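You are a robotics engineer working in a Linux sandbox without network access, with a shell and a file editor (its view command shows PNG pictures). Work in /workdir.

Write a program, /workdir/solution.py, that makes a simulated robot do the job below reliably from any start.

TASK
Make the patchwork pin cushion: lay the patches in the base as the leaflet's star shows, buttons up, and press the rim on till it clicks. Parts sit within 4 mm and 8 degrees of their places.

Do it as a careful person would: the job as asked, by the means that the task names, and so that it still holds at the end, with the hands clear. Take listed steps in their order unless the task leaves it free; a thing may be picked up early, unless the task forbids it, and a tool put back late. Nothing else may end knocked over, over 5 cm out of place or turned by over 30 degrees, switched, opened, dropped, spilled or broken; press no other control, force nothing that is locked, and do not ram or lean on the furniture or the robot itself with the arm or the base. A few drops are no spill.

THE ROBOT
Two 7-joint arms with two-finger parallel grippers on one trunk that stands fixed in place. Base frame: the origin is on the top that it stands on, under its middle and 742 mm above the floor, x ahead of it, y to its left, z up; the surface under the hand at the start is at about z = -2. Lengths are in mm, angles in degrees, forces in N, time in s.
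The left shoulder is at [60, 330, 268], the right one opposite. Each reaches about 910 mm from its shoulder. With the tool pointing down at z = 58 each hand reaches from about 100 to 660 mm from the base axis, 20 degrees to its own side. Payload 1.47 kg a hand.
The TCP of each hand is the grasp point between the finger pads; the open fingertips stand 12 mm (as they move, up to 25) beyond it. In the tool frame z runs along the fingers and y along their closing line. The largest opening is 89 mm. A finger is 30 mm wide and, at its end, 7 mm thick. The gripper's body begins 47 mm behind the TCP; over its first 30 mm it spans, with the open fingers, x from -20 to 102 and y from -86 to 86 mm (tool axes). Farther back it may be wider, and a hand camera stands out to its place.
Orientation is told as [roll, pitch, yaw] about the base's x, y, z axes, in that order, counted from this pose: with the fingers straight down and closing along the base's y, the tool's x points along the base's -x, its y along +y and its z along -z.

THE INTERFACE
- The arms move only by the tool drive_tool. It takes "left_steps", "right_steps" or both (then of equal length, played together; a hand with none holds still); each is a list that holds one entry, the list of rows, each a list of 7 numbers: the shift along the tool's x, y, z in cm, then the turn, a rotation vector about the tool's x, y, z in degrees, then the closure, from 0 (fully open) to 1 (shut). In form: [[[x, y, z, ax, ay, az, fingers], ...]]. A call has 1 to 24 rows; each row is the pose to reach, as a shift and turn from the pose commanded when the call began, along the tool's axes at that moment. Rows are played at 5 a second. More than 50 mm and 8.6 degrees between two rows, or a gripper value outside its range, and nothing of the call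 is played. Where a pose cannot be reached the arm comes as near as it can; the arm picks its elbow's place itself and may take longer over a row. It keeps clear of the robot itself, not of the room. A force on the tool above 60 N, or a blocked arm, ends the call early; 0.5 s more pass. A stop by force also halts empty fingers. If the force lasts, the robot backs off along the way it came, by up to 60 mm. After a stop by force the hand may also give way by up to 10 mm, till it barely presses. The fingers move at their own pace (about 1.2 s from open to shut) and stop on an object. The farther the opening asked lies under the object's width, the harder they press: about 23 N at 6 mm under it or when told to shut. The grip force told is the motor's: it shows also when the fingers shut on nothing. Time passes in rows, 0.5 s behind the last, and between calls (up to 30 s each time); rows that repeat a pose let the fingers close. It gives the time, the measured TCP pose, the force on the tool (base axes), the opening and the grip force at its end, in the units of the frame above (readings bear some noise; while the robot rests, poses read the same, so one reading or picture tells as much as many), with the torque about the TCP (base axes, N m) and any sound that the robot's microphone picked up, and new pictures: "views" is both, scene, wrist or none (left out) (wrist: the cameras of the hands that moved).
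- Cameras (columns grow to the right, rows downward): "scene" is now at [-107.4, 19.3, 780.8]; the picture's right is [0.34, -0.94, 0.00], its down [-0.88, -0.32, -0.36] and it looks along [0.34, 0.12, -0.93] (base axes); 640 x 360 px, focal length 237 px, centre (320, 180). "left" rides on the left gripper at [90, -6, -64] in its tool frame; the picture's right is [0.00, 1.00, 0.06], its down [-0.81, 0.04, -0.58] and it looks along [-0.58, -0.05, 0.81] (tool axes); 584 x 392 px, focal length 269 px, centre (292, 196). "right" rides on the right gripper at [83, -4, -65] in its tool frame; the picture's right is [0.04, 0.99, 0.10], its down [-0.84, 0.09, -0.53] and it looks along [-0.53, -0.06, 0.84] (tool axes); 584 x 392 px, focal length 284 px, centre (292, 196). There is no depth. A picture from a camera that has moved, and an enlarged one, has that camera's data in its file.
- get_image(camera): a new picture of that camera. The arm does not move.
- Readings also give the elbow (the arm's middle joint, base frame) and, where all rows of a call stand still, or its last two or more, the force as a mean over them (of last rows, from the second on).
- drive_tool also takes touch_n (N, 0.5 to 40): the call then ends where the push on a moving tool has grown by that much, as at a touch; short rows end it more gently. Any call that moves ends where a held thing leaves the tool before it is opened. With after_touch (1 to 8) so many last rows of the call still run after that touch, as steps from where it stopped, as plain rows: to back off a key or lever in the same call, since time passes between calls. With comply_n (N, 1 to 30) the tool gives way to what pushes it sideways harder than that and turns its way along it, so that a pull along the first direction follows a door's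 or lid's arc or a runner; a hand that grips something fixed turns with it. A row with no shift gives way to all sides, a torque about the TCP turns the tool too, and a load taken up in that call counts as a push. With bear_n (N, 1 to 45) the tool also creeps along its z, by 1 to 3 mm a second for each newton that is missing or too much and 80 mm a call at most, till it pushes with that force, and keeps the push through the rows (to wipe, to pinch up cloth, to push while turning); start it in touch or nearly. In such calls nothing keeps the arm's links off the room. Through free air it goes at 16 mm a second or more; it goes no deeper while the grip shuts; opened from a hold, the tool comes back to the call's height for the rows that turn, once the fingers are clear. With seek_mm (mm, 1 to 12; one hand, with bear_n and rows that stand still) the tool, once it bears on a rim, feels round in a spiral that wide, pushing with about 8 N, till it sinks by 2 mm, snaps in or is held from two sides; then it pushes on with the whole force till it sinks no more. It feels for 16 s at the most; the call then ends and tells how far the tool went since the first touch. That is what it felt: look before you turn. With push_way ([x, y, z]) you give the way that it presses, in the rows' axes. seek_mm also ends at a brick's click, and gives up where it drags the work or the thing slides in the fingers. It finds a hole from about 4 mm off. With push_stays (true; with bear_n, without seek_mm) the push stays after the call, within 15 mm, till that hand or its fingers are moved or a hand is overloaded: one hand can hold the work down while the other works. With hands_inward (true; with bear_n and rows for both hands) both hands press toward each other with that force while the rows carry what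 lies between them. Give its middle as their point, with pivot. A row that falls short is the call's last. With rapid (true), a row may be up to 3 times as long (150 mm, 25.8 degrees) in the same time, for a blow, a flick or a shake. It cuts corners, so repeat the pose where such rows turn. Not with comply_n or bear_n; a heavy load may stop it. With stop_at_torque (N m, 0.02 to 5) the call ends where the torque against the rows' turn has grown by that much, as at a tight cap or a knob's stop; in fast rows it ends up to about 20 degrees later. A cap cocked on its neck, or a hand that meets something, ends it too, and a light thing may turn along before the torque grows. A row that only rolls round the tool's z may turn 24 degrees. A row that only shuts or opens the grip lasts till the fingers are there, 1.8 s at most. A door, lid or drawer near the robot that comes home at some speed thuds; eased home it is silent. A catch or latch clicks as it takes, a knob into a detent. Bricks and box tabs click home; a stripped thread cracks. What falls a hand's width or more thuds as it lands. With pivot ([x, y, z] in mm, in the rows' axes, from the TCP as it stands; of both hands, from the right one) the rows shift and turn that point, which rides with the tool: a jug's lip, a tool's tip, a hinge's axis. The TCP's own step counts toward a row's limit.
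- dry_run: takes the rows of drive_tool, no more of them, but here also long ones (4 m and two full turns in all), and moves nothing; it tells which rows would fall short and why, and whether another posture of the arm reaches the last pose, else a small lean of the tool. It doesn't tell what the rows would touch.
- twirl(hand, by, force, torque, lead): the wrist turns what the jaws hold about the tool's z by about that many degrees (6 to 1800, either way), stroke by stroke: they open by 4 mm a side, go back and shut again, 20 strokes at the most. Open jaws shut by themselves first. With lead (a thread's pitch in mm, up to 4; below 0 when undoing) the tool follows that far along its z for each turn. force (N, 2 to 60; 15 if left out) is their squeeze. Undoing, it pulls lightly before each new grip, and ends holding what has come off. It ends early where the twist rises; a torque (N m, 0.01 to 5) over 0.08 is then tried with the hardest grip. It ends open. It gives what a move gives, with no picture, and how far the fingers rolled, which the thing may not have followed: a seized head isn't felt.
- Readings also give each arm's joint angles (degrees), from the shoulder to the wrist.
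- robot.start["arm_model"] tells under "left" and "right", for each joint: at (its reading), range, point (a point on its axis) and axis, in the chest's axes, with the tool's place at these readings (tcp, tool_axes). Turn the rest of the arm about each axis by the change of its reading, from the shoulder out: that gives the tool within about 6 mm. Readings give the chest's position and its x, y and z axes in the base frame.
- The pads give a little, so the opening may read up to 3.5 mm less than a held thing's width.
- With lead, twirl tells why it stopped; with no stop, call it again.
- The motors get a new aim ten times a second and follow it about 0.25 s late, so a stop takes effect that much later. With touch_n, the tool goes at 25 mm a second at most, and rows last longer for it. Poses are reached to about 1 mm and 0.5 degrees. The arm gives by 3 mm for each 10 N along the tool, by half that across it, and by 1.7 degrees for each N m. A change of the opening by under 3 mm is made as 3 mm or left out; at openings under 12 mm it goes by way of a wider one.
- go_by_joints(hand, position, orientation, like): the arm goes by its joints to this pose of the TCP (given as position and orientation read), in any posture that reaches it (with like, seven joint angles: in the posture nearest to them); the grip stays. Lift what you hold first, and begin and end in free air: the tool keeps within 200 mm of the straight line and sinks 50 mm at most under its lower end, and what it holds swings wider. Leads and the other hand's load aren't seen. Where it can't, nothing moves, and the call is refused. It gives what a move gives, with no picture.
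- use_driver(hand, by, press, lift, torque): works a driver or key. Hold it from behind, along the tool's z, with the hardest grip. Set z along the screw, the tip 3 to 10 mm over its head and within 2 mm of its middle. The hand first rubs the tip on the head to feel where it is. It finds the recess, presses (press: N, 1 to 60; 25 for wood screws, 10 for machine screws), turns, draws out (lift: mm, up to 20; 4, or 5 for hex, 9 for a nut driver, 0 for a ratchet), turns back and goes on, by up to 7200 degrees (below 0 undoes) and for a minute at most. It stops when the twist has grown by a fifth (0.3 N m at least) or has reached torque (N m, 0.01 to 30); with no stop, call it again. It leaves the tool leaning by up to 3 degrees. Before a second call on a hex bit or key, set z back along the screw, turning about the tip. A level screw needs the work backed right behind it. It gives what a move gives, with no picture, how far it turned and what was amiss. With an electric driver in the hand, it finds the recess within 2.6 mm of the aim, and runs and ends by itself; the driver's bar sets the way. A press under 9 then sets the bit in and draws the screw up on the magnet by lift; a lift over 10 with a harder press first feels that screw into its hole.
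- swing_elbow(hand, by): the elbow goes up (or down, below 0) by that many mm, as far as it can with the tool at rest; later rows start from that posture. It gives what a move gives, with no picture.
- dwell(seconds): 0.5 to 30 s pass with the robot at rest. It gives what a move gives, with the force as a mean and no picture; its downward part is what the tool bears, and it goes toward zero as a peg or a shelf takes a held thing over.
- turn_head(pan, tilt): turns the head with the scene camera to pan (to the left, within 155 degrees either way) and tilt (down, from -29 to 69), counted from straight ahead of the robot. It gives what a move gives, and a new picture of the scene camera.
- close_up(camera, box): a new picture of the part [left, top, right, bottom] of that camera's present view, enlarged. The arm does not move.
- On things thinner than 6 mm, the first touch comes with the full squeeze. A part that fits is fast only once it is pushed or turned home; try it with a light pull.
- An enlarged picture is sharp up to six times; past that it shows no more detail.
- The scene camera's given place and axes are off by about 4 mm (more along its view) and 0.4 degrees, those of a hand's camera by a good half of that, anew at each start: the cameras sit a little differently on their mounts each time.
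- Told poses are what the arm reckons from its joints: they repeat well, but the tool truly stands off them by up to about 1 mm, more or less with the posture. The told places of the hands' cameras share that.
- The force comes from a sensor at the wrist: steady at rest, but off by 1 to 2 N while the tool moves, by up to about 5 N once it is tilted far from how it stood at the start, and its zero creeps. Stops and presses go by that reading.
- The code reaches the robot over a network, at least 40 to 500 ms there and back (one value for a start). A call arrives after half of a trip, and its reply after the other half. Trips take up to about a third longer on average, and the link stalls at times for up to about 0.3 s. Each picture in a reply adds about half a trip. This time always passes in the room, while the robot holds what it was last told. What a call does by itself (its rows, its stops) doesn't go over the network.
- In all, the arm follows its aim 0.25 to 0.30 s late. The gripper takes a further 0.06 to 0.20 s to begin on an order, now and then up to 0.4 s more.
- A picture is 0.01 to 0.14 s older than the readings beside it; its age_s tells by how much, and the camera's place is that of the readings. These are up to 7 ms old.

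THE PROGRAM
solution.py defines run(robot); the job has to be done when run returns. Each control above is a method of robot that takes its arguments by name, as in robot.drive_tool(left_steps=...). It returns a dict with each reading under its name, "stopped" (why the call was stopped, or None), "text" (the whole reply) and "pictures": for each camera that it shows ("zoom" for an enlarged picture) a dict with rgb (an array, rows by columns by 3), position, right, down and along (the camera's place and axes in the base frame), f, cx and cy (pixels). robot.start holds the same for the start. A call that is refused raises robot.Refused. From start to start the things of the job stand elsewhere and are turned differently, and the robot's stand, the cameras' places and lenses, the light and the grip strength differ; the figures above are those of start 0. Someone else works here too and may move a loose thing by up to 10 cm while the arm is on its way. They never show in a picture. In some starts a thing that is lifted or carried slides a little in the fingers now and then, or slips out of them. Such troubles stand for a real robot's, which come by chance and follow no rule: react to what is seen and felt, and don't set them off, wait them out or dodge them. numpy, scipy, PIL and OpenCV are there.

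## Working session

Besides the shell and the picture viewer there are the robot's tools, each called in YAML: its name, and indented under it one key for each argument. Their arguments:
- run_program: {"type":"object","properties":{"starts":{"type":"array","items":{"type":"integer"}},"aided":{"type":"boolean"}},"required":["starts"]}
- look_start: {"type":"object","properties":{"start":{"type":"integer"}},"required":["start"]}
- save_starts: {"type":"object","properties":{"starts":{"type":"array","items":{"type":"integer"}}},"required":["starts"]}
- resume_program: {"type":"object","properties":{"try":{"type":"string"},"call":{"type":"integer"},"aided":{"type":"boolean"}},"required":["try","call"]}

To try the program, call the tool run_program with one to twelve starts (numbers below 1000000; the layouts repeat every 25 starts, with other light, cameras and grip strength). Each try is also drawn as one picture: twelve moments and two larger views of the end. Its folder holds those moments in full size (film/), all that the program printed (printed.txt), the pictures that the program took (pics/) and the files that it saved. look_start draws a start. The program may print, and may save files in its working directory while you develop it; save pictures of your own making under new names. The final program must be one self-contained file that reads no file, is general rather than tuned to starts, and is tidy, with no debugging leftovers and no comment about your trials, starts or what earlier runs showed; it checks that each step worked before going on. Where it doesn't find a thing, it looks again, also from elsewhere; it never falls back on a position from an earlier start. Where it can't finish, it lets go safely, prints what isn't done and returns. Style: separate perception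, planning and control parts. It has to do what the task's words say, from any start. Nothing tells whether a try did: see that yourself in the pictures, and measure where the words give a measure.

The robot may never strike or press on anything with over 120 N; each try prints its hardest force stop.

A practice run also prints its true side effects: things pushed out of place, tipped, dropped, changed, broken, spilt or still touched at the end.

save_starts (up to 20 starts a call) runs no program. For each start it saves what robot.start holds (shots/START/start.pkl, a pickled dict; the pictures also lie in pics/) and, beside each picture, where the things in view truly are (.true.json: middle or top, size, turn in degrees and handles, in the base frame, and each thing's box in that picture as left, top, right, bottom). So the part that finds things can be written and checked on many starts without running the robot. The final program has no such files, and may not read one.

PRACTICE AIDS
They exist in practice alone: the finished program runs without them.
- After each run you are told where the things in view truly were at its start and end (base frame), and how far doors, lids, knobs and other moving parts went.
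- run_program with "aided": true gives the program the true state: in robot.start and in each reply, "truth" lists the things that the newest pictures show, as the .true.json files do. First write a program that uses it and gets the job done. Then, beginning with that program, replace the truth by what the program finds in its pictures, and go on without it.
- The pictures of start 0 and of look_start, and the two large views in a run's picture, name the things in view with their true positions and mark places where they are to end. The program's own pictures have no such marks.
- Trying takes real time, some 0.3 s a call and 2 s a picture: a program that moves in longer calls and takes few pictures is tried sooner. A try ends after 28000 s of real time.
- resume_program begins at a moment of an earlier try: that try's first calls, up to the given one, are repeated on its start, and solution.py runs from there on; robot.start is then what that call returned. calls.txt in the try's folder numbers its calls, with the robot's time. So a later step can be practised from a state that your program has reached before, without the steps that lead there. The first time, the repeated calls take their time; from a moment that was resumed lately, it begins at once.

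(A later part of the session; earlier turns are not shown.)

```bash
cd /workdir && cat src/40_kin.py src/42_room.py src/44_plan.py
```

```text
# ---------------------------------------------------------------------------------------------
# Planning
# ---------------------------------------------------------------------------------------------

class Kinematics:
    """One arm's chain, taken from the robot's own arm model, and its bulk as spheres."""

    FLANGE = np.diag([-1.0, -1.0, 1.0])
    # Link (0 is the fixed foot, 7 the tool), middle in that link's frame, radius.
    SPHERES = (
        (0, (0, 0, -250), 64), (0, (0, 0, -190), 52), (0, (0, 0, -130), 52),
        (1, (0, 0, -70), 54), (1, (0, -12, 0), 58), (1, (0, 40, 0), 54), (2, (0, 78, 0), 54),
        (2, (0, 88, 60), 46), (2, (0, 84, 125), 50), (2, (0, 40, 125), 54), (2, (0, 0, 145), 54),
        (3, (0, 0, 205), 50), (3, (30, 0, 255), 54), (3, (52, 0, 293), 52),
        (4, (0, -38, 0), 48), (4, (0, -75, 0), 48), (4, (-35, -84, 50), 42),
        (4, (-72, -76, 105), 46), (4, (-77, -38, 110), 46),
        (4, (-77, 0, 130), 46), (4, (-77, 0, 185), 44),
        (5, (0, 0, -115), 44), (5, (0, -35, -65), 40), (5, (0, -48, 0), 44),
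        (6, (0, 5, 0), 45), (6, (-45, 0, -10), 48), (6, (-76, 0, -20), 48),
        (6, (-76, 0, 40), 44), (6, (-76, 0, 85), 44),
        (7, (0, 0, -125), 48), (7, (0, 25, -90), 40), (7, (0, -25, -90), 40),
        (7, (55, 0, -115), 32), (7, (80, 22, -75), 30), (7, (80, -22, -75), 30),
        (7, (0, 32, -45), 26), (7, (0, -32, -45), 26), (7, (0, 0, -5), 34),
    )

    def __init__(self, model, chest):
        points, axes = [], []
        unwound = Pose(np.zeros(3), np.eye(3))
        for point, axis, reading in zip(model["point"], model["axis"], model["at"]):
            points.append(unwound.out(point))
            axes.append(unwound.R @ axis)
            back = from_rotvec(-reading * unit(np.array(axis)))
            unwound = unwound @ Pose(point - back @ point, back)
        self.signs = np.sign(np.sum(axes, axis=1))
        self.range = np.array(model["range"], float)
        self.shoulder = points[0] + chest
        self.upper = points[3] - points[0]
        self.fore = points[4] - points[3]
        self.hand = unwound.out(model["tcp"]) - points[4]
        self.links, middles, self.radii = (np.array(c) for c in zip(*self.SPHERES))
        self.middles = middles * [1, self.signs[0], 1]  # the two arms mirror each other

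    def frames(self, joints):
        """Origins (n, 8, 3) and axes (n, 8, 3, 3) of all links for n postures."""
        angles = np.atleast_2d(joints) * self.signs
        axes = [np.broadcast_to(np.eye(3), (len(angles), 3, 3))]
        for i in range(7):
            axes.append(axes[-1] @ turn(1 if i % 2 else 2, angles[:, i]))
        axes[7] = axes[7] @ self.FLANGE
        shoulder = np.broadcast_to(self.shoulder, (len(angles), 3))
        elbow = shoulder + axes[3] @ self.upper
        wrist = elbow + axes[4] @ self.fore
        tcp = wrist + axes[6] @ self.hand
        return np.stack([shoulder] * 4 + [elbow, wrist, wrist, tcp], 1), np.stack(axes, 1)

    def tool(self, joints):
        origins, axes = self.frames(joints)
        return Pose(origins[0, 7], axes[0, 7])

    def spheres(self, joints):
        """Middles (n, spheres, 3) of the arm's spheres for n postures."""
        origins, axes = self.frames(joints)
        return origins[:, self.links] + np.einsum("nkij,kj->nki", axes[:, self.links], self.middles)

    def postures(self, pose, step=2.0, spare=3.0):
        """A sample (n, 7) of all postures that reach a tool pose inside the joints' ranges."""
        flange = pose.R @ self.FLANGE
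        seen = flange.T @ (self.shoulder - pose.p)
        q7 = wrap(np.arange(-180.0, 180.0, step) - heading(seen))
        back = turn(2, q7) @ seen + self.hand
        upper, fore = length(self.upper), length(self.fore)
        cosine = (length(back) ** 2 - upper ** 2 - fore ** 2) / (2 * upper * fore)
        straight = np.arctan2(self.upper[0], self.upper[2]) - np.arctan2(self.fore[0], self.fore[2])
        q4 = np.degrees(straight + np.arccos(np.clip(cosine, -1, 1)))
        behind = -(turn(1, -q4) @ self.upper) - self.fore
        sine = -back[:, 1] / behind[:, 0]
        good = (np.abs(cosine) < 0.995) & (np.abs(sine) < 1)
        q5 = np.degrees(np.arcsin(sine[good]))
        q5 = np.concatenate([q5, 180.0 - q5])
        q4, q7, back, behind = (np.concatenate([v[good]] * 2) for v in (q4, q7, back, behind))
        q6 = np.degrees(np.arctan2(behind[:, 0] * np.cos(np.radians(q5)), behind[:, 2])
                        - np.arctan2(back[:, 0], back[:, 2]))
        m = flange @ turn(2, -q7) @ turn(1, -q6) @ turn(2, -q5) @ turn(1, -q4)
        q1 = np.degrees(np.arctan2(m[:, 1, 2], m[:, 0, 2]))
        q2 = np.degrees(np.arccos(np.clip(m[:, 2, 2], -1, 1)))
        q3 = np.degrees(np.arctan2(m[:, 2, 1], -m[:, 2, 0]))
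        found = np.concatenate([np.stack([q1, q2, q3, q4, q5, q6, q7], 1),
                                np.stack([q1 + 180, -q2, q3 + 180, q4, q5, q6, q7], 1)])
        found = wrap(found * self.signs)
        inside = (found > self.range[:, 0] + spare) & (found < self.range[:, 1] - spare)
        return found[inside.all(axis=1) & (np.abs(found[:, 2]) < 120.0)]  # the elbow stays on top


LEAFLET = (Block(Pose(np.array([0.0, -19.0, 134.0]), turn(0, -30.3)), (210, 3, 151)),
           Block(Pose(np.array([0.0, 45.0, 95.0]), turn(0, 16.7)), (126, 15, 100)))


class Room:
    """The free space of one arm: it keeps off the table's things, the other arm and itself."""

    def __init__(self, kinematics, scene, other_arm, load=np.zeros((0, 3))):
        self.kinematics, self.load = kinematics, load
        self.table, self.base = scene.table, scene.first("base")
        self.bodies = [other_arm, HEAD, *POST]
        if scene.leaflet is not None:
            self.bodies += [replace(block, pose=scene.leaflet @ block.pose) for block in LEAFLET]
        links = np.concatenate([kinematics.links, np.full(len(load), 8)])
        self.radii = np.concatenate([kinematics.radii, np.zeros(len(load))])
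        self.margins = np.select([links == 0, links <= 2], [-np.inf, 12.0], 24.0)
        self.hand = links >= 7
        self.fingers = np.arange(len(links)) >= len(kinematics.links) - 3
        self.heights = np.select([links <= 2, links <= 6], [-np.inf, 75.0], 50.0)
        near, far = links[:, None], links[None]
        self.pairs = np.nonzero((near <= 2) & (far >= 5) | (near <= 4) & (far >= 7))

    def spare(self, postures, working=False):
        """The room left in each posture; at work, fingers and load may go down to the table."""
        origins, axes = self.kinematics.frames(postures)
        spheres = np.concatenate([self.kinematics.spheres(postures),
                                  origins[:, 7:] + self.load @ axes[:, 7].swapaxes(1, 2)], axis=1)
        gaps = np.min([body.distance(spheres) for body in self.bodies], axis=0)
        gaps -= np.where(working & self.hand, 14.0, self.margins)
        height = spheres[..., 2] - self.table - np.where(working & self.fingers, -np.inf, self.heights)
        inside = WORK_RADIUS - apart(spheres, self.base.pose.p) if self.base else -np.inf
        aloft = np.minimum(height - 220.0, 680.0 - apart(spheres, self.kinematics.shoulder))
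        gaps = np.minimum(np.minimum(gaps, height), np.maximum(inside, aloft)) - self.radii
        a, b = self.pairs
        own = length(spheres[:, a] - spheres[:, b]) - self.radii[a] - self.radii[b] - 12.0
        return np.minimum(gaps.min(axis=1), own.min(axis=1))

    def strain(self, postures):
        """How awkward postures are: twisted, stretched or near a joint's end."""
        low, high = self.kinematics.range.T
        to_end = np.minimum(postures - low, high - postures)
        return (0.25 * np.abs(postures[:, 2]) + 0.2 * np.abs(postures[:, 4])
                + 4.0 * np.maximum(18.0 - to_end, 0.0).sum(axis=1)
                + 4.0 * np.maximum(58.0 - postures[:, 3], 0.0)
                + 0.5 * np.maximum(15.0 - postures[:, 5], 0.0))

    def ways_in(self, high, low):
        """The postures at the pose `high` that can go straight on to `low`, and their costs."""
        above, below = self.kinematics.postures(high), self.kinematics.postures(low)
        if not len(above) or not len(below):
            return np.zeros((0, 7)), np.zeros(0)
        leeway = np.array([20.0, 50.0, 25.0, 70.0, 30.0, 50.0, 30.0])
        change = cdist(above / leeway, below / leeway)
        below = below[change.argmin(axis=1)]
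        cost = np.maximum(self.strain(above), self.strain(below)) + 1e3 * (change.min(axis=1) > 1.3)
        best = np.argsort(cost)[:120:2]
        above, below, cost = above[best], below[best], cost[best]
        spare = np.minimum(self.spare(above, working=True), self.spare(below, working=True))
        good = (spare > 0.0) & (cost < 1e3)
        return above[good], (cost + 3.0 * np.maximum(25.0 - spare, 0.0))[good]


JOINT_WEIGHTS = np.array([1.0, 1.0, 0.8, 0.8, 0.5, 0.5, 0.3])


def travel(starts, goals):
    """The effort (starts, goals) of going from each posture to each other."""
    return cdist(np.atleast_2d(starts) * JOINT_WEIGHTS, np.atleast_2d(goals) * JOINT_WEIGHTS)


class Router:
    """Finds a chain of straight joint moves between two postures."""

    def __init__(self, room, start, goal):
        self.room, self.start, self.goal = room, start, goal
        self.least = min(0.0, room.spare(np.array([start, goal])).min() - 1.0)
        self.random = np.random.default_rng(0)

    def sweep(self, a, b):
        return np.linspace(a, b, int(travel(a, b)[0, 0] / 2.0) + 3)

    def trace(self, a, b):
        return self.room.kinematics.frames(self.sweep(a, b))[0][:, 7]

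    def passable(self, a, b):
        return self.room.spare(self.sweep(a, b)).min() > self.least

    def effort(self, path):
        """Short ways and low ways are best: what slips should not fall far."""
        traces = [self.trace(a, b) for a, b in zip(path, path[1:])]
        return (sum(travel(a, b)[0, 0] for a, b in zip(path, path[1:]))
                + sum(length(np.diff(t, axis=0) * [0.2, 0.2, 0.6]).sum() for t in traces))

    def detour(self):
        """A way over a single posture between, if there is one."""
        spreads = np.repeat([3.0, 8.0, 20.0, 40.0], 60)[:, None]
        vias = (self.start + self.goal) / 2 + spreads * self.random.normal(size=(len(spreads), 7))
        vias = self.within_range(vias)
        paths = [[self.start, via, self.goal] for via in vias[self.room.spare(vias) > 0.0]]
        return next((path for path in sorted(paths, key=self.effort)
                     if self.passable(*path[:2]) and self.passable(*path[1:])), None)

    def within_range(self, postures):
        return np.clip(postures, *(self.room.kinematics.range + [6.0, -6.0]).T)

    def explore(self):
        """Grows random trees from both ends till they see each other."""
        trees = [[[self.start]], [[self.goal]]]
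        for attempt in range(3000):
            own, other = trees[attempt % 2], trees[1 - attempt % 2]
            between = self.start + self.random.random() * (self.goal - self.start)
            aim = self.within_range(between + self.random.normal(0.0, 45.0, 7))
            branch = own[travel([path[-1] for path in own], aim).argmin()]
            step = (aim - branch[-1]) * min(1.0, 20.0 / travel(branch[-1], aim)[0, 0])
            if self.passable(branch[-1], branch[-1] + step):
                own.append(branch + [branch[-1] + step])
                back = other[travel([path[-1] for path in other], own[-1][-1]).argmin()]
                if self.passable(own[-1][-1], back[-1]):
                    return (own[-1] + back[::-1])[::1 if attempt % 2 == 0 else -1]
        return None

    def tighten(self, path):
        for _ in range(40 * (len(path) - 1)):
            i = self.random.integers(1, len(path) - 1)
            before, via, after = path[i - 1:i + 2]
            if len(path) > 3 and self.passable(before, after):
                del path[i]
                continue
            pull = self.random.random() * ((before + after) / 2 - via)
            moved = self.within_range(via + pull * self.random.integers(0, 2, 7)
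                                      + self.random.normal(0.0, 2.0, 7))
            if (self.effort([before, moved, after]) < self.effort([before, via, after])
                    and self.passable(before, moved) and self.passable(moved, after)):
                path[i] = moved
        return path

    def hops(self, a, b):
        """Splits a move till the tool keeps near the straight line in each part."""
        trace = self.trace(a, b)
        bow = length(trace - np.linspace(trace[0], trace[-1], len(trace))).max()
        if bow < 130.0 and trace[:, 2].min() > min(trace[0, 2], trace[-1, 2]) - 30.0:
            return [b]
        return self.hops(a, (a + b) / 2) + self.hops((a + b) / 2, b)

    def route(self):
        """The postures to go through, or None."""
        path = [self.start, self.goal]
        if not self.passable(*path):
            path = self.detour() or self.explore()
            if path is None:
                return None
            path = self.tighten(path)
        return [hop for a, b in zip(path, path[1:]) for hop in self.hops(a, b)]


LIFT = 68.0    # how far over its resting place a part is looked at and carried
TIP_GAP = 1.2  # between gripping fingers and the top of the patch


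def parked(joints, shoulder=25.0):
    """The posture in which an arm waits, upright and turned outwards."""
    return np.array([shoulder, -18.0, max(-90.0 - shoulder, -165.0), 92.0, 0.0, 80.0,
                     np.clip(joints[6], -90.0, 90.0)])


@dataclass(frozen=True, eq=False)
class Grip:
    """A way to hold a part: the tool's pose in the part's frame."""
    tool: Pose
    cost: float
    exact: bool  # whether the part can go straight into the cushion when it is held like this

    def approach(self, pose):
        """The tool's pose before it moves in on a part that lies at this pose."""
        return (pose @ self.tool).backed(LIFT / max(-self.tool.R[2, 2], 0.55))


def button_grips(shape):
    """Grips on the button; when the tool leans, the fingers' lower corners take it."""
    grips = []
    for pitch, yaw in itertools.product((0, -12, 15, 30, 42, 52, 62), range(-180, 180, 15)):
        corner = [-FINGER_HALF * np.clip(pitch / 42.0, -1.0, 1.0), 0.0, FINGER_TIP]
        tool = Pose.tool(np.zeros(3), yaw + 180.0, pitch)
        lowest = tool.out([[x, 0.0, FINGER_TIP] for x in (-FINGER_HALF, FINGER_HALF)])[:, 2].min()
        tool = tool.moved(at_height(-tool.out(corner), PATCH_TOP + TIP_GAP - lowest))
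        # Beside a triangle the fingers have room only when they close along its long side.
        fits = shape is SQUARE or abs(wrap(yaw, 180.0)) <= 15
        awry = 0.0 if shape is SQUARE else 1.0 * min(abs(wrap(yaw, 180.0)), 15) + 50.0 * (abs(yaw) > 90)
        grips.append(Grip(tool, 2.5 * abs(pitch) + 30.0 * (pitch < 0) + awry, fits and pitch <= 30))
    return grips


def rim_grips():
    """Grips across a bar, at the stretch where no button will stand near it."""
    return [Grip(Pose.flat(np.zeros(3), side) @ Pose.tool((-21.0, BAR_MIDDLE, RIM_TOP + FINGER_TIP - 8.0), yaw),
                 0.0 if yaw else 40.0, True)
            for side in (0, 90, 180, 270) for yaw in (0, 180)]


@dataclass(frozen=True, eq=False)
class Visit:
    """A hand, pose and posture for the station of this index."""
    hand: str
    pose: Pose
    posture: np.ndarray
    index: int
    cost: float


@dataclass(frozen=True, eq=False)
class Transfer:
    """How a part is to be moved: picked from where, held how, and to which poses."""
    pick: Visit
    grip: Grip
    targets: list
    cost: float


class Planner:
    """Chooses hands, grips, postures and ways for the scene as it is known."""

    def __init__(self, kinematics, scene):
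        self.kinematics, self.scene = kinematics, scene
        self.shunned = []  # hands and postures in which the work could not go on

    def room(self, hand, joints, load=np.zeros((0, 3)), alone=False):
        """The room of one arm; `alone` reckons with the other arm parked."""
        other = HANDS[1 - HANDS.index(hand)]
        arm = self.kinematics[other]
        posture = parked(joints[other]) if alone else joints[other]
        bulk = Balls(arm.spheres(posture)[0], arm.radii + 20.0 * (arm.links == 0))
        return Room(self.kinematics[hand], self.scene, bulk, load)

    def handy(self, place):
        """Whether a hand can come straight down on a place, turned any way."""
        reaches = [apart(place, arm.shoulder) for arm in self.kinematics.values()]
        return place[0] > 170.0 and 225.0 < min(reaches) < 560.0

    def visits(self, joints, stations, hands=HANDS, load=np.zeros((0, 3))):
        """The visits to those stations (high pose, low pose, cost) that are in reach, best first."""
        found = []
        for hand in hands:
            room = self.room(hand, joints, load, alone=True)
            for index, (high, low, extra) in enumerate(stations):
                postures, costs = room.ways_in(high, low)
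                if len(load):  # the wrist must not turn over with something in the fingers
                    steady = np.abs(postures[:, 4] - joints[hand][4]) < 100.0
                    postures, costs = postures[steady], costs[steady]
                if len(postures):
                    costs = costs + extra + 0.3 * travel(joints[hand], postures)[0]
                    costs += sum(300.0 * (travel(posture, postures)[0] < 25.0)
                                 for its_hand, posture in self.shunned if its_hand == hand)
                    found.append(Visit(hand, high, postures[costs.argmin()], index, costs.min()))
        return sorted(found, key=lambda visit: visit.cost)

    def deliveries(self, hand, joints, shape, hold, targets):
        """Visits that bring a held part to any of the targets; hold is the tool in its frame."""
        stations = [(hover_pose(shape, target, hold), target @ hold, 0.0) for target in targets]
        return self.visits(joints, stations, [hand], load_points(shape, hold))

    def transfers(self, joints, part, targets, exact):
        """The best ways to move a part to one of the targets, or to its like by a turn."""
        grips = rim_grips() if part.kind == "rim" else button_grips(part.shape)
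        grips = [grip for grip in grips if grip.exact or not exact]
        targets = [target.spun(yaw) for target in targets for yaw in np.arange(0, 360, part.shape.period)]
        stations = [(grip.approach(part.pose), part.pose @ grip.tool, grip.cost) for grip in grips]
        found = []
        for pick in self.visits(joints, stations):
            if len(found) >= 4 and pick.cost + 30.0 > min(transfer.cost for transfer in found):
                break
            grip, then = grips[pick.index], {**joints, pick.hand: pick.posture}
            for end in self.deliveries(pick.hand, then, part.shape, grip.tool, targets)[:1]:
                swing = max(0.0, travel(pick.posture, end.posture)[0, 0] - 110.0)
                found.append(Transfer(pick, grip, targets, pick.cost + end.cost + 2.0 * swing))
        return sorted(found, key=lambda transfer: transfer.cost)

    def looks(self, joints, point, distance, first_yaw=0.0):
        """Visits from which a hand's camera has a clear view of a point."""
        bodies = self.scene.fixtures() + [Balls(arm.spheres(joints[hand])[0, :5], arm.radii[:5])
                                          for hand, arm in self.kinematics.items()]
        around = point + at_height(circle(40.0, 6), 0.0)
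        stations = []
        for pitch, yaw in itertools.product((20.0, 45.0), np.arange(0.0, 360.0, 30.0) + first_yaw):
            tool = Pose.tool(point, yaw, pitch)
            tool = tool.moved(-tool.R @ (HAND_CAMERA + distance * CLEAR_SIGHT))
            covered = hidden(around, tool.out(HAND_CAMERA), bodies).sum()
            stations.append((tool, tool, pitch + 60.0 * covered))
        return self.visits(joints, stations)

    def descents(self, joints, tools, height):
        """Visits from which a hand can come straight down to one of some poses."""
        return self.visits(joints, [(tool.raised(height), tool, 0.0) for tool in tools])

    def corners(self):
        """The base's two pairs of opposite corners, as turns from its x.

        First comes the pair in line with the nearer arm: that arm's give leaves both fingers bearing.
        """
        base = self.scene.base
        shoulder = min((arm.shoulder for arm in self.kinematics.values()),
                       key=lambda shoulder: abs(apart(shoulder, base.p) - 480.0))
        bearing = heading(base.p - shoulder) - base.yaw
        return sorted([(45.0, 225.0), (135.0, 315.0)], key=lambda pair: abs(wrap(pair[0] - bearing, 180.0)))

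    def route(self, hand, joints, goal, load=np.zeros((0, 3))):
        return Router(self.room(hand, joints, load), joints[hand], goal).route()


def load_points(shape, hold):
    """A held part's lower outline in the tool's frame."""
    return hold.into(at_height(shape.plan[:24, 0], 0.0))


def hover_pose(shape, target, hold):
    """The tool's pose over a target; the rim is held aside, or it would hide the base's walls."""
    aside = 34.0 * np.sign(hold.out(HAND_CAMERA)) if shape is SHAPES["rim"] else np.zeros(3)
    return target @ hold.moved(at_height(aside, LIFT - 10.0))
```

```bash
cd /workdir && cat src/50_arm.py src/60_job.py
```

```text
# ---------------------------------------------------------------------------------------------
# Control
# ---------------------------------------------------------------------------------------------

AJAR = 23.0  # the opening with which the fingers pass over a button
GRIP = 7.0   # asked for, it squeezes any of the parts firmly
PINCH = 12.0  # holds a soft triangle's button without curling the patch
RAKE = 16.0  # the opening at which the two fingertips span a square


class Setback(Exception):
    """A step did not work; it may be tried again."""


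class Shortfall(Setback):
    """An arm could not reach a pose from the posture that it is in."""

    def __init__(self, arm):
        super().__init__(f"the {arm.hand} arm fell short")
        self.hand, self.posture = arm.hand, arm.joints


class Link:
    """The robot, its latest readings, and whether it has heard a click."""

    def __init__(self, robot):
        self.robot, self.readings, self.clicked = robot, dict(robot.start), False

    def call(self, control, **arguments):
        try:
            reply = getattr(self.robot, control)(**arguments)
        except self.robot.Refused as refusal:
            raise Setback(f"{control} was refused: {refusal}") from refusal
        self.readings.update(reply)
        self.clicked |= any(word in str(reply.get("heard")) for word in ("click", "snap"))
        return reply

    def close_up(self, camera, view, points):
        """An enlarged picture of some points; `view` is the camera's whole present view."""
        zoom = View.of(self.call("close_up", camera=camera, box=view.box(points))["pictures"]["zoom"])
        return replace(zoom, blockers=view.blockers)


class Arm:
    """One arm with its gripper and camera."""

    def __init__(self, link, hand):
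        self.link, self.hand = link, hand
        start = link.readings
        self.kinematics = Kinematics(start["arm_model"][hand], start["chest position"])
        self.aim, self.asked = self.pose, self.opening
        self.lens = View.of(start["pictures"][hand])
        self.mount = self.pose.inverse() @ self.lens.camera
        self.camera_error = None

    def reading(self, name):
        return np.array(self.link.readings[f"{self.hand}_{name}"], float)

    @property
    def pose(self):
        axes = Rotation.from_euler("xyz", self.reading("orientation"), degrees=True).as_matrix()
        return Pose(self.reading("position"), axes @ TOOL_DOWN)

    @property
    def joints(self):
        return self.reading("joint angles")

    @property
    def opening(self):
        return float(self.reading("opening"))

    def bulk(self, count=None):
        return Balls(self.kinematics.spheres(self.joints)[0, :count], self.kinematics.radii[:count] + 4.0)

    def calibrate(self, view):
        """Finds the camera's true place from where it shows the fingers."""
        tool = self.pose
        fit = fit_edges(view, finger_shape(self.opening), tool, (9, 7, 9, 0, 0, 0), tool.R)
        if fit.score > 0.6:
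            self.camera_error = tool.into(fit.pose.p)

    def look(self, points=None):
        """A picture from the hand's camera, enlarged on some points if any are given."""
        tool = self.pose
        if points is None:
            view = View.of(self.link.call("get_image", camera=self.hand)["pictures"][self.hand])
        else:
            view = self.link.close_up(self.hand, replace(self.lens, camera=tool @ self.mount), points)
        if self.camera_error is None:
            return view
        view = replace(view, camera=view.camera.moved(-tool.R @ self.camera_error))
        return view.behind([self.bulk(11), *finger_bulk(tool, self.opening)])

    def play(self, poses, **options):
        """Drives through poses, one to a row; gives the reason if the arm was stopped."""
        closure = float(np.clip(1.0 - self.asked / WIDEST, 0.0, 1.0))
        for first in range(0, len(poses), 24):
            steps = [self.aim.inverse() @ pose for pose in poses[first:first + 24]]
            rows = [[*(step.p / 10).tolist(), *to_rotvec(step.R).tolist(), closure] for step in steps]
            reply = self.link.call("drive_tool", **{f"{self.hand}_steps": [rows]}, **options)
            self.arrive(self.aim @ steps[-1], reply["stopped"])
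            if reply["stopped"]:
                return reply["stopped"]
            if "out of reach" in reply["text"]:
                raise Shortfall(self)
        return None

    def arrive(self, aim, stopped):
        """Rows count from the commanded pose, so that is kept as long as the arm follows it."""
        shift, swing = aim.gap(self.pose)
        self.aim = self.pose if stopped or shift > 2.0 or swing > 1.0 else aim

    def line(self, poses, step):
        rows = []
        for a, b in zip((self.aim, *poses), poses):
            shift, swing = a.gap(b)
            count = int(max(shift / step, swing / 5.0)) + 1
            rows += [a.towards(b, (i + 1) / count) for i in range(count)]
        return rows

    def move(self, *poses, step=14.0):
        """Straight moves through free air."""
        stopped = self.play(self.line(poses, step) + [poses[-1]])
        if stopped:
            raise Setback(stopped)

    def feel(self, pose, step=1.8, force=3.0):
        """Goes slowly towards a pose; tells whether something was touched on the way."""
        stopped = self.play(self.line((pose,), step), touch_n=force)
        if stopped and "left the tool" in stopped:
            raise Setback(stopped)
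        return bool(stopped)

    def bear(self, force):
        self.play([self.aim] * 14, bear_n=force)

    def back_off(self, pose):
        """Leaves a press; the robot may halt once as the fingers come free."""
        self.play(self.line((pose,), 10.0))
        self.move(pose)

    def set_opening(self, opening):
        if opening != self.asked:
            self.asked = opening
            self.play([self.aim])

    def follow(self, postures, goal):
        """Goes by the joints through postures, the last of which is at the pose `goal`."""
        poses = [self.kinematics.tool(posture) for posture in postures[:-1]] + [goal]
        for posture, pose in zip(postures, poses):
            angles = Rotation.from_matrix(pose.R @ TOOL_DOWN).as_euler("xyz", degrees=True)
            stopped = self.link.call("go_by_joints", hand=self.hand, position=pose.p.tolist(),
                                     orientation=angles.tolist(), like=posture.tolist())["stopped"]
            self.arrive(pose, stopped)
            if stopped:
                raise Setback(stopped)


@dataclass(eq=False)
class Load:
    """A part in a hand; hold is the tool's pose in the part's frame."""
    arm: Arm
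    part: Part
    hold: Pose

    @property
    def pose(self):
        return self.arm.pose @ self.hold.inverse()

    @property
    def points(self):
        return load_points(self.part.shape, self.hold)


def surroundings(pose, radius):
    return pose.out(np.concatenate([at_height(circle(radius), z) for z in (0.0, BUTTON_TOP)]))


class Worker:
    """The robot's skills: getting about, looking, picking up, putting down and pressing."""

    def __init__(self, robot):
        self.link, self.scene, self.load = Link(robot), Scene(), None
        self.arms = {hand: Arm(self.link, hand) for hand in HANDS}
        self.planner = Planner({hand: arm.kinematics for hand, arm in self.arms.items()}, self.scene)
        self.busy = set(HANDS)
        self.random = np.random.default_rng(0)

    @property
    def joints(self):
        return {hand: arm.joints for hand, arm in self.arms.items()}

    def go(self, arm, posture, pose):
        points = self.load.points if self.load and self.load.arm is arm else np.zeros((0, 3))
        postures = self.planner.route(arm.hand, self.joints, posture, points)
        if postures is None:
            raise Setback(f"the {arm.hand} arm has no free way")
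        arm.follow(postures, pose)

    def park(self, hands=HANDS):
        """Till the leaflet is found the shoulders stay as they are: they swing below its top."""
        for arm in (self.arms[hand] for hand in hands if hand in self.busy):
            posture = parked(arm.joints, arm.joints[0] if self.scene.leaflet is None else 25.0)
            self.go(arm, posture, arm.kinematics.tool(posture))
            if self.scene.leaflet is not None:
                self.busy.discard(arm.hand)

    def visit(self, visits):
        """Makes the first of the visits that proves possible, and gives it."""
        trouble = Setback("the place is out of reach")
        for visit in visits[:5]:
            try:
                self.park([hand for hand in HANDS if hand != visit.hand])
                self.busy.add(visit.hand)
                self.go(self.arms[visit.hand], visit.posture, visit.pose)
                return visit
            except Setback as setback:
                TRACE('visit failed', setback, visit.posture)
                trouble = setback
                self.planner.shunned.append((visit.hand, visit.posture))
                self.check_load()
        raise trouble

    def get_ready(self):
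        for arm in self.arms.values():
            arm.calibrate(arm.lens)
            arm.asked = WIDEST if arm.camera_error is None else AJAR
            arm.move(arm.aim.raised(max(0.0, 345.0 - arm.aim.p[2])), step=25.0)
            for _ in range(3):
                if arm.camera_error is None:
                    arm.move(arm.aim.spun(25.0))
                    arm.calibrate(arm.look())
            if arm.camera_error is None:
                arm.camera_error = np.zeros(3)
            arm.set_opening(AJAR)

    def survey(self):
        """Looks over the whole table with the head's camera, the arms out of its way."""
        scene = self.scene
        self.park(sorted(HANDS, key=lambda hand: -abs(self.arms[hand].pose.p[1])))
        view = View.of(self.link.call("turn_head", pan=0.0, tilt=62.0)["pictures"]["scene"])
        view = view.behind(arm.bulk() for arm in self.arms.values())
        rough = find_leaflet(view, scene.table).pose
        zoom = self.link.close_up("scene", view, rough.out(1.15 * SHAPES["leaflet"].edges))
        scene.leaflet = fit_edges(zoom, SHAPES["leaflet"], rough, (15, 30, 8, 0, 0, 4), rough.R).pose
        view = view.behind(scene.fixtures())
        frames = find_parts(view, ("base", "rim"), scene.table + BOARD, scene.spots.reshape(-1, 3))
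        areas = [surroundings(frame.pose, 170.0) for frame in frames[:3]]
        areas += [at_height(list(itertools.product(xs, ys)), 10.0)
                  for xs in ((-130, 290), (190, 630), (530, 1040)) for ys in ((-620, 60), (-60, 620))]
        for area in areas:
            scene.take_in(self.link.close_up("scene", view, area))
        TRACE('survey', rough, scene.leaflet, scene.missing())

    def look_out(self):
        """Looks with a hand's camera where missing parts are likeliest."""
        spot = self.scene.next_spot()
        visits = self.planner.looks(self.joints, spot, self.random.uniform(260.0, 320.0),
                                    self.random.uniform(0.0, 30.0))
        if visits:
            arm = self.arms[self.visit(visits).hand]
            view = arm.look(surroundings(Pose.flat(spot, 0.0), 170.0))
            self.scene.take_in(self.obstructed(view, arm))
        TRACE('look_out', spot, len(visits), self.scene.missing())

    def obstructed(self, view, arm):
        others = [other.bulk() for other in self.arms.values() if other is not arm]
        return view.behind(self.scene.fixtures() + others)

    def search(self, kinds, looks):
        """Looks about till all parts of these kinds are known, or the looks are used up."""
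        for count in range(looks):
            if not set(kinds) & set(self.scene.missing()):
                return
            if self.scene.first("base") is None or count % 4 == 3:
                self.survey()
            else:
                self.look_out()

    def inspect(self, arm, part):
        """Measures a part from close by and gives the view; if it is not there, it counts as lost."""
        area = surroundings(part.pose, part.shape.radius + 25.0)
        view = self.obstructed(arm.look(area), arm)
        fit = self.scene.measure_loose(view, part, area)
        TRACE('inspect', part.kind, part.pose, fit)
        if fit.score < 0.45:
            self.scene.lose(part)
            self.scene.refuted.append(part)
            raise Setback(f"{part.name} is not where it was seen")
        part.pose, part.score = part.shape.alike(fit.pose, part.pose), CERTAIN
        return view

    def close_in(self, arm, part, grip, view):
        """Brings the fingers round a part; they feel for a patch's top to be sure of its height."""
        for _ in range(2):
            at = part.pose @ grip.tool
            slant = 1.0 / -at.R[2, 2]
            arm.move(at.backed(18.0 * slant))
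            if part.kind not in STAR:
                if not arm.feel(at):
                    return
                break
            touched = arm.feel(at.backed(-(BOARD + 4.0) * slant))
            rise = arm.pose.p[2] + TIP_GAP - at.p[2]
            TRACE('pick touch', touched, rise, 180-grip.tool.tilt)
            if not touched or rise > BOARD + 2.0:
                break
            if abs(rise) < 2.5:
                return arm.move(at.raised(max(rise, 0.0)))
            arm.move(at.backed(18.0 * slant))
            part.pose = fit_on_level(view, part.shape, part.pose, part.pose.p[2] + rise).pose
        arm.move(grip.approach(part.pose))
        raise Setback(f"the fingers did not come down on {part.name} as they should")

    def grasp(self, part, transfers):
        """Takes hold of a part by one of the transfers, and gives that transfer."""
        visit = self.visit([transfer.pick for transfer in transfers])
        transfer = next(transfer for transfer in transfers if transfer.pick is visit)
        arm, grip = self.arms[visit.hand], transfer.grip
        arm.set_opening(AJAR if part.kind in STAR else BAR_WIDTH + 12.0)
        view = self.inspect(arm, part)
        above = grip.approach(part.pose)
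        shift, swing = above.gap(visit.pose)
        if shift > 22.0 or swing > 14.0:
            raise Setback(f"{part.name} lies otherwise than planned for")
        self.close_in(arm, part, grip, view)
        arm.set_opening(PINCH if part.shape is TRIANGLE else GRIP)
        hold = part.pose.inverse() @ arm.pose
        across = hold.R[:, 1]  # the fingers draw the part to their middle
        self.load = Load(arm, part, hold.moved(across * (across @ (grip.tool.p - hold.p))))
        TRACE('gripped', arm.opening, arm.reading('grip_force'), self.load.pose)
        return transfer

    def pick(self, part, transfers):
        """Picks a part up by one of the transfers, and gives that transfer's targets."""
        transfer = self.grasp(part, transfers)
        self.scene.take(part)
        self.load.arm.move(self.load.arm.aim.raised(14.0), transfer.grip.approach(part.pose), step=10.0)
        return transfer.targets

    def nudge(self, part, goal):
        """Slides a laid patch to a pose by its button."""
        self.grasp(part, self.planner.transfers(self.joints, part, [goal], True))
        self.slide(part.shape.alike(goal, part.pose))
        self.release()

    def check_load(self):
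        """Squeezes the load to feel whether it is still there; if not, it counts as lost."""
        if self.load is None:
            return
        load, asked = self.load, self.load.arm.asked
        load.arm.set_opening(GRIP)
        load.arm.play([load.arm.aim] * 3)
        if load.arm.opening > GRIP + 2.0:
            return load.arm.set_opening(asked)
        self.load = None
        load.arm.set_opening(AJAR)
        load.part.pose = load.pose
        self.scene.lose(load.part)
        raise Setback(f"{load.part.name} slipped out of the fingers")

    def measure_load(self):
        """Finds how the held part sits in the fingers now."""
        load, tool, shape = self.load, self.load.arm.pose, self.load.part.shape
        view = load.arm.look(surroundings(load.pose, shape.radius + 8.0))
        level = turn(2, tool.yaw)
        if load.part.kind in STAR:
            plain = fit_edges(view, shape, load.pose, (5, 1.5, 0, 0, 0, 8), level)
            fit = fit_tilt(view, shape, plain, (6, 1, 6, 2, 14, 4), level)
        else:
            fit = fit_edges(view, shape, load.pose, (6, 2, 10, 7, 4, 2), level)
        TRACE('load', fit, load.pose.inverse() @ fit.pose)
        if fit.score < 0.35 or colour_share(view, load.part.kind, fit.pose) < 0.4:
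            raise Setback(f"{load.part.name} is not seen clearly in the fingers")
        load.hold = fit.pose.inverse() @ tool

    def measure_base(self, arm, leeway):
        """Finds the base anew with a hand's camera, by its rim if that is on; gives the view."""
        scene, base = self.scene, self.scene.first("base")
        frame = next((part for part in scene.laid() if part.kind == "rim"), base)
        view = arm.look(frame.pose.out((1.05 + leeway / 90.0) * frame.shape.edges))
        held = [Part(self.load.part.kind, self.load.pose)] if self.load else []
        clear = view.behind(solid for part in scene.laid() + held if part is not frame
                            for solid in part.bulk())
        fit = fit_edges(clear, frame.shape, frame.pose, (leeway, leeway, 0.6 * leeway, 0, 0, 0.2 * leeway))
        TRACE('base', fit, frame.pose.inverse() @ fit.pose)
        if fit.score < 0.36:
            scene.lose(base)
            raise Setback("the base is not where it was seen")
        if frame is base:
            scene.move_base(fit.pose)
        return view

    def look_at_base(self):
        base = self.scene.first("base")
        if base is None:
            raise Setback("the base is nowhere to be seen")
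        visit = self.visit(self.planner.looks(self.joints, base.pose.p + WALL_TOP * UP, 250.0))
        return self.measure_base(self.arms[visit.hand], 25.0)

    def deliver(self, targets):
        """Carries the load till it hovers over one of the targets, and gives that one's index."""
        load = self.load
        visit = self.visit(self.planner.deliveries(load.arm.hand, self.joints, load.part.shape,
                                                   load.hold, targets))
        return visit.index

    def lower(self, target, height, below=3.0):
        """Lowers the load onto a target from some height; gives how far above it it touched."""
        arm, hold = self.load.arm, self.load.hold
        arm.move((target @ hold).raised(height))
        arm.feel((target @ hold).raised(-below), step=1.5)
        TRACE('lower', target.inverse() @ self.load.pose, arm.reading('wrist_force'))
        return self.load.pose.p[2] - target.p[2]

    def slide(self, target):
        """Slides the load, which is down, level to a target."""
        arm = self.load.arm
        goal = target @ self.load.hold
        arm.move(Pose(at_height(goal.p, arm.aim.p[2] + 0.5), goal.R), step=2.0)
        TRACE('slid', target.inverse() @ self.load.pose, arm.reading('wrist_force'))

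    def release(self):
        load, self.load = self.load, None
        load.part.pose = load.pose
        load.arm.set_opening(load.arm.opening + 9.0 if load.part.kind == "rim" else AJAR)
        load.arm.move(load.arm.aim.raised(LIFT))

    def put_aside(self, targets):
        """Puts the load down on the board or the table."""
        target = targets[self.deliver(targets)]
        if not -BOARD - 4.0 < self.lower(target, 28.0, BOARD + 5.0) < 8.0:
            self.load.arm.move(self.load.arm.aim.raised(LIFT))
            raise Setback("a spot that looked bare is not")
        self.release()

    def spread(self):
        """Puts the fingertips into the star's middle and edges the red triangles out; gives a view."""
        base = self.scene.base
        tools = [base @ Pose.tool((BASE_FLOOR + 7.5 + FINGER_TIP) * UP, yaw) for yaw in range(0, 360, 90)]
        visit = self.visit(self.planner.descents(self.joints, tools, LIFT))
        arm = self.arms[visit.hand]
        arm.set_opening(RAKE)
        self.measure_base(arm, 6.0)
        tool = self.scene.base @ base.inverse() @ tools[visit.index]
        arm.move(tool.raised(24.0))
        if arm.feel(tool, step=2.2):
            raise Setback("something lies in the middle of the star")
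        reach = MIDDLE_GAP - np.array([FINGER_HALF, arm.opening / 2 + FINGER_THICKNESS, 0.0])
        arm.move(tool)
        for way in direction(np.array([0.0, 180.0, 90.0, 270.0])):
            arm.move(tool, tool.moved(tool.R @ (reach * way)), step=3.5)
            TRACE('spread', tool.into(arm.pose.p), arm.reading('wrist_force'))
        arm.move(tool, step=5.0)
        arm.move(tool.raised(LIFT))
        for part in self.scene.all("red"):
            part.pose = self.scene.base @ part.place.home
        return self.measure_base(arm, 3.0)

    def press(self, corner, force):
        """Presses on the two bars that meet in one of the rim's corners, a finger on each."""
        place = at_height(66.5 * direction(corner), RIM_SEAT + RIM_TOP + OPEN_TIP)
        tools = [self.scene.base @ Pose.tool(place, corner + yaw) for yaw in (0.0, 180.0)]
        visit = self.visit(self.planner.descents(self.joints, tools, 50.0))
        arm, tool = self.arms[visit.hand], tools[visit.index]
        arm.set_opening(WIDEST)
        arm.move(tool.raised(18.0))
        seated = arm.feel(tool.raised(-4.0)) and arm.pose.p[2] < tool.p[2] + 4.0
        TRACE('press touch', arm.hand, corner, arm.pose.p[2] - tool.p[2])
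        if seated:
            arm.bear(force)
        TRACE('press', force, arm.pose.p[2] - tool.p[2], arm.reading('wrist_force'), self.link.clicked)
        arm.back_off(visit.pose)
        if not seated:
            self.scene.first("rim").place = None
            raise Setback("the rim does not sit on the base")
```

```bash
cd /workdir && cat src/70_run.py dev/trace.py dev/logger.py dev/tail.py dev/ds.py dev/ed.py dev/ev.py
```

```text
class Job:
    """The leaflet's steps, each checked and tried again if need be."""

    def __init__(self, robot):
        self.worker = Worker(robot)
        self.scene, self.planner = self.worker.scene, self.worker.planner
        self.middle_is_open = self.finished = False

    def fetch(self, part):
        """Brings a part over a free place; gives that place and how the part is turned there.

        A patch that cannot be taken in a way fit for that is first moved to a handier spot.
        """
        worker, base, free = self.worker, self.scene.base, self.scene.free_places(part.kind)
        homes = [base @ place.home for place in free]
        transfers = self.planner.transfers(worker.joints, part, homes, True)
        if not transfers and part.kind in STAR:
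            spots = [pose for pose in self.scene.resting_poses(part) if self.planner.handy(pose.p)]
            worker.put_aside(worker.pick(part, self.planner.transfers(worker.joints, part, spots, False)))
            transfers = self.planner.transfers(worker.joints, part, homes, True)
        targets = worker.pick(part, transfers)
        index = worker.deliver(targets)
        return free[index * len(free) // len(targets)], base.inverse() @ targets[index]

    def insert(self, place, home):
        """Lowers the hovering load into its place; where it catches, it is tried a little aside."""
        worker, scene, load = self.worker, self.scene, self.worker.load
        is_patch = load.part.kind in STAR
        worker.measure_load()
        worker.measure_base(load.arm, 6.0)
        for aside in at_height([(0.0, 0.0), *circle(1.5, 6)[[0, 3, 1, 4, 2, 5]]], 0.0):
            entry = home.moved(place.entry + aside)
            over = (scene.base @ entry @ load.hold).raised(PATCH_TOP + 6.0)
            load.arm.move(over.raised(max(load.arm.aim.p[2] - over.p[2], 0.0)), over)
            worker.measure_load()
            if is_patch:
                worker.measure_base(load.arm, 2.0)
            if worker.lower(scene.base @ entry, PATCH_TOP + 4.0) < (3.5 if is_patch else 7.5):
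                if place.snug.any():
                    worker.slide(scene.base @ home.moved(place.snug))
                return worker.release()
            load.arm.move(load.arm.aim.raised(5.0))
        self.middle_is_open = False
        raise Setback(f"{load.part.name} does not go into its place")

    def lay(self, kind):
        worker, scene = self.worker, self.scene
        worker.search([kind], 8)
        if not scene.loose(kind):
            raise Setback(f"{name(kind)} is nowhere to be seen")
        part = min(scene.loose(kind), key=lambda part: apart(part.pose.p, scene.base.p))
        place, home = self.fetch(part)
        arm = worker.load.arm
        self.insert(place, home)
        part.place = place
        self.check([part], worker.measure_base(arm, 3.0), place.snug)

    def check(self, parts, view, shift=0.0):
        """Sees that laid parts lie flat, `shift` from their homes; what does not is put right."""
        worker, scene = self.worker, self.scene
        faulty = [part for part in parts if scene.fault(view, part, shift)]
        if faulty:
            view = worker.look_at_base()
        for part in faulty:
            fault = scene.fault(view, part, shift)
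            if fault == ASKEW and part.kind in STAR:
                worker.nudge(part, scene.base @ part.place.home.moved(shift))
            elif fault:
                part.place = None
            if fault:
                raise Setback(f"{part.name} {fault}")

    def press_rim(self):
        """Presses the rim down at opposite corners till it clicks."""
        worker = self.worker
        worker.link.clicked = False
        for force, rank in ((28.0, 0), (42.0, 1), (45.0, 0)):
            for corner in self.planner.corners()[rank]:
                worker.press(corner, force)
                if worker.link.clicked:
                    return
        raise Setback("the rim does not click")

    def step(self):
        """Does the next thing that is left to do."""
        worker, scene = self.worker, self.scene
        kind = next((kind for kind in PLACES if scene.free_places(kind)), None)
        if scene.base is None or scene.first("base") is None:
            worker.search(KIT, 4)
            worker.look_at_base()
        elif kind == "yellow" and not self.middle_is_open:
            self.check(scene.all("red"), worker.spread())
            self.middle_is_open = True
        elif kind is not None:
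            if kind == "rim":
                self.check(scene.laid(), worker.look_at_base())
            self.lay(kind)
        else:
            self.press_rim()
            self.finished = True

    def clear_hands(self):
        """Lifts the hands clear and puts down what they hold."""
        worker = self.worker
        worker.check_load()
        for arm in worker.arms.values():
            lacking = self.scene.table + 115.0 - arm.aim.p[2]
            if lacking > 5.0:
                arm.move(arm.aim.raised(lacking))
        if worker.load:
            worker.put_aside(self.scene.resting_poses(worker.load.part))

    def work(self):
        """Goes on till the job is done or too much has gone wrong."""
        self.worker.get_ready()
        in_a_row = in_all = 0
        while not self.finished and in_a_row < 16 and in_all < 60:
            try:
                if in_a_row:
                    self.clear_hands()
                self.step()
                in_a_row = 0
                self.planner.shunned.clear()
            except Setback as setback:
                print(f"Setback: {setback}")
                in_a_row, in_all = in_a_row + 1, in_all + 1
                if isinstance(setback, Shortfall):
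                    self.planner.shunned.append((setback.hand, setback.posture))

    def withdraw(self):
        for _ in range(3):
            try:
                self.clear_hands()
                TRACE('final', self.finished and [self.scene.fault(view, part, 0.0) for view in [self.worker.look_at_base()] for part in self.scene.laid()])
                return self.worker.park()
            except Setback as setback:
                print(f"Setback: {setback}")

    def report(self):
        if self.finished:
            return "The pin cushion is made."
        left = [f"{len(self.scene.free_places(kind))} x {kind}" for kind in PLACES if self.scene.free_places(kind)]
        return f"Not done: the rim has not clicked; parts not laid: {', '.join(left) or 'none'}."


def run(robot):
    job = Job(robot)
    job.work()
    job.withdraw()
    print(job.report())

np.set_printoptions(precision=1,suppress=True,linewidth=200)
_tf=[None,0,0.]
def _fmt(x):
    if isinstance(x,Pose): return '<%.1f %.1f %.1f y%.1f t%.1f>'%(*x.p,x.yaw,x.tilt)
    if isinstance(x,Fit): return 'fit%s s%.2f v%.2f'%(_fmt(x.pose),x.score,x.seen)
    if isinstance(x,(float,np.floating)): return '%.1f'%x
    return str(x)
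def TRACE(*a):
    s=' '.join(map(_fmt,a))
    if _tf[0]: _tf[0].write('#%d %.0fs %s\n'%(_tf[1],_tf[2],s)); _tf[0].flush()
    else: _print(s)
_print=print

import pickle as _pk, time as _tm
class Logged:
    def __init__(s,robot):
        s._r=robot; s.start=robot.start; s.Refused=robot.Refused; s._f=open('log.pkl','wb'); s._put('start',{},robot.start)
    def _put(s,name,kw,r):
        r=dict(r)
        if 'pictures' in r: r['pictures']={c:{**{k:v for k,v in p.items() if k!='rgb'},'sum':int(np.asarray(p['rgb']).sum(dtype=np.int64))} for c,p in r['pictures'].items()}
        _pk.dump((name,kw,r),s._f); s._f.flush()
    def __getattr__(s,name):
        f=getattr(s._r,name)
        def g(**kw):
            try: r=f(**kw)
            except s._r.Refused as e: s._put(name,kw,{'refused':str(e)}); raise
            s._put(name,kw,r); return r
        return g

_run=run
def print(*a): TRACE('PRINT',*a); _print(*a)
def run(robot):
    _tf[0]=open('trace.txt','w'); _tf[1]=-1
    put=Logged._put
    def _put(s,n,kw,r): _tf[1]+=1; _tf[2]=r.get('time',_tf[2]); put(s,n,kw,r); r.get('heard') and TRACE('HEARD',r['heard']); (r.get('stopped') and 'as much as was asked' not in r['stopped']) and TRACE('STOP',n,r['stopped'])
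    Logged._put=_put
    _run(Logged(robot))
import sys,glob; sys.path.insert(0,'/workdir/dev')
from tl import *
import sol
F=sol._fmt
sol.TRACE=lambda *a:None
import pickle,os
def layouts():
    if os.path.exists('/tmp/lay.pkl'): return pickle.load(open('/tmp/lay.pkl','rb'))
    D={}
    import json
    for n in range(65):
        for f in glob.glob(f'/workdir/shots/{n}/pics/*.true.json'):
            j=json.load(open(f)); D.setdefault(n%25,[]).extend(j if isinstance(j,list) else j.get('things',[]))
    for d in glob.glob('/workdir/runs/02[234]*'):
        D[int(d.split('start')[1])%25]+=u.things(u.log(d,False)[:22])
    for n in D:
        K=[]
        for t in D[n]:
            if not any(k['name']==t['name'] and apart(k['centre'],t['centre'])<10 for k in K): K.append(t)
        D[n]=K
    pickle.dump(D,open('/tmp/lay.pkl','wb')); return D
LAY=layouts()
def surveys(pat='02[234]*'):
    for d in sorted(glob.glob('/workdir/runs/'+pat)):
        L=u.log(d); s=int(d.split('start')[1]); T=[true_part(t) for t in LAY[s%25]]
        i=[k for k,l in enumerate(L) if l[0]=='turn_head'][0]; B=balls(L,L[i][2]); V=[View.of(L[i][2]['pictures']['scene']).behind(B)]
        k=i+1
        while k<len(L) and L[k][0]=='close_up': V.append(View.of(L[k][2]['pictures']['zoom']).behind(B)); k+=1
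        H=[]; last={}
        for j,(n,kw,r) in enumerate(L[:27]):
            last.update(r)
            if j>=k and n=='close_up' and kw['camera']!='scene' and '022' not in d:
                h=kw['camera']; tool=Pose(np.array(last[h+'_position']),ori(last[h+'_orientation']))
                H.append(View.of(r['pictures']['zoom']).behind(finger_bulk(tool,last[h+'_opening'])+[Balls(b.middles[:11],b.radii[:11]) for b in balls(L,last)]))
        yield s,T,V,H
def sub(f,a,b,n=1):
    p='/workdir/src/'+f; s=open(p).read()
    assert s.count(a)>=1,(f,a)
    assert n==0 or s.count(a)==n,(f,a,s.count(a))
    open(p,'w').write(s.replace(a,b))
def between(f,a,b,new):
    p='/workdir/src/'+f; s=open(p).read(); i=s.index(a); j=s.index(b,i) if b else len(s)
    open(p,'w').write(s[:i]+new+s[j:])
# ev.py runs... : final true offsets from the aided log
import sys,glob; sys.path.insert(0,'/workdir/dev')
from tl import *
def offsets(tr,base=None):
    P=[true_part(t) for t in tr]
    sq=[p for k,p in P if k=='sq']
    fr=[p for k,p in P if k=='base'] or [p.raised(-9) for k,p in P if k=='rim' and min(apart(p.p,q.p) for q in sq)<20]
    if not fr: return None
    base=fr[0]; out={}
    for kind in STAR:
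        out[kind]=[]
        for pl in STAR[kind]:
            c=[base.inverse()@p for k,p in P if k==('sq' if SHAPES[kind] is SQUARE else 'tr')]
            if not c: continue
            m=[6.36,0,0] if SHAPES[kind] is TRIANGLE else [0,0,0]
            b=min(c,key=lambda p:apart(p.p,pl.home.p))
            if apart(b.p,pl.home.p)>15: continue
            q=Pose.flat([0,0,0],90*STAR[kind].index(pl))
            out[kind].append([*q.into(b.out(m)-pl.home.out(m)),wrap(b.yaw-pl.home.yaw,SHAPES[kind].period)])
    return out
if __name__=='__main__':
    A={k:[] for k in STAR}
    for a in sys.argv[1:]:
        for d in sorted(glob.glob('/workdir/runs/'+a+'*')):
            L=u.log(d,False)
            for i in range(len(L)-1,0,-1):
                tr=L[i][2].get('truth')
                o=tr and sum('patch' in t['name'] for t in tr)>=13 and offsets(tr)
                if o: break
            if not o: continue
            print(d[14:],i,' | '.join(k[0]+' '+' '.join('(%.0f %.0f%s %.0f°)'%(v[0],v[1],'' if abs(v[2])<2 else ' Z%.0f'%v[2],v[3]) for v in o[k]) for k in o),'MAX %.1f'%max(np.hypot(v[0],v[1]) for k in o for v in o[k]))
            for k in o: A[k]+=o[k]
    for k in A: print(k,np.mean(A[k],0),np.std(A[k],0))
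```

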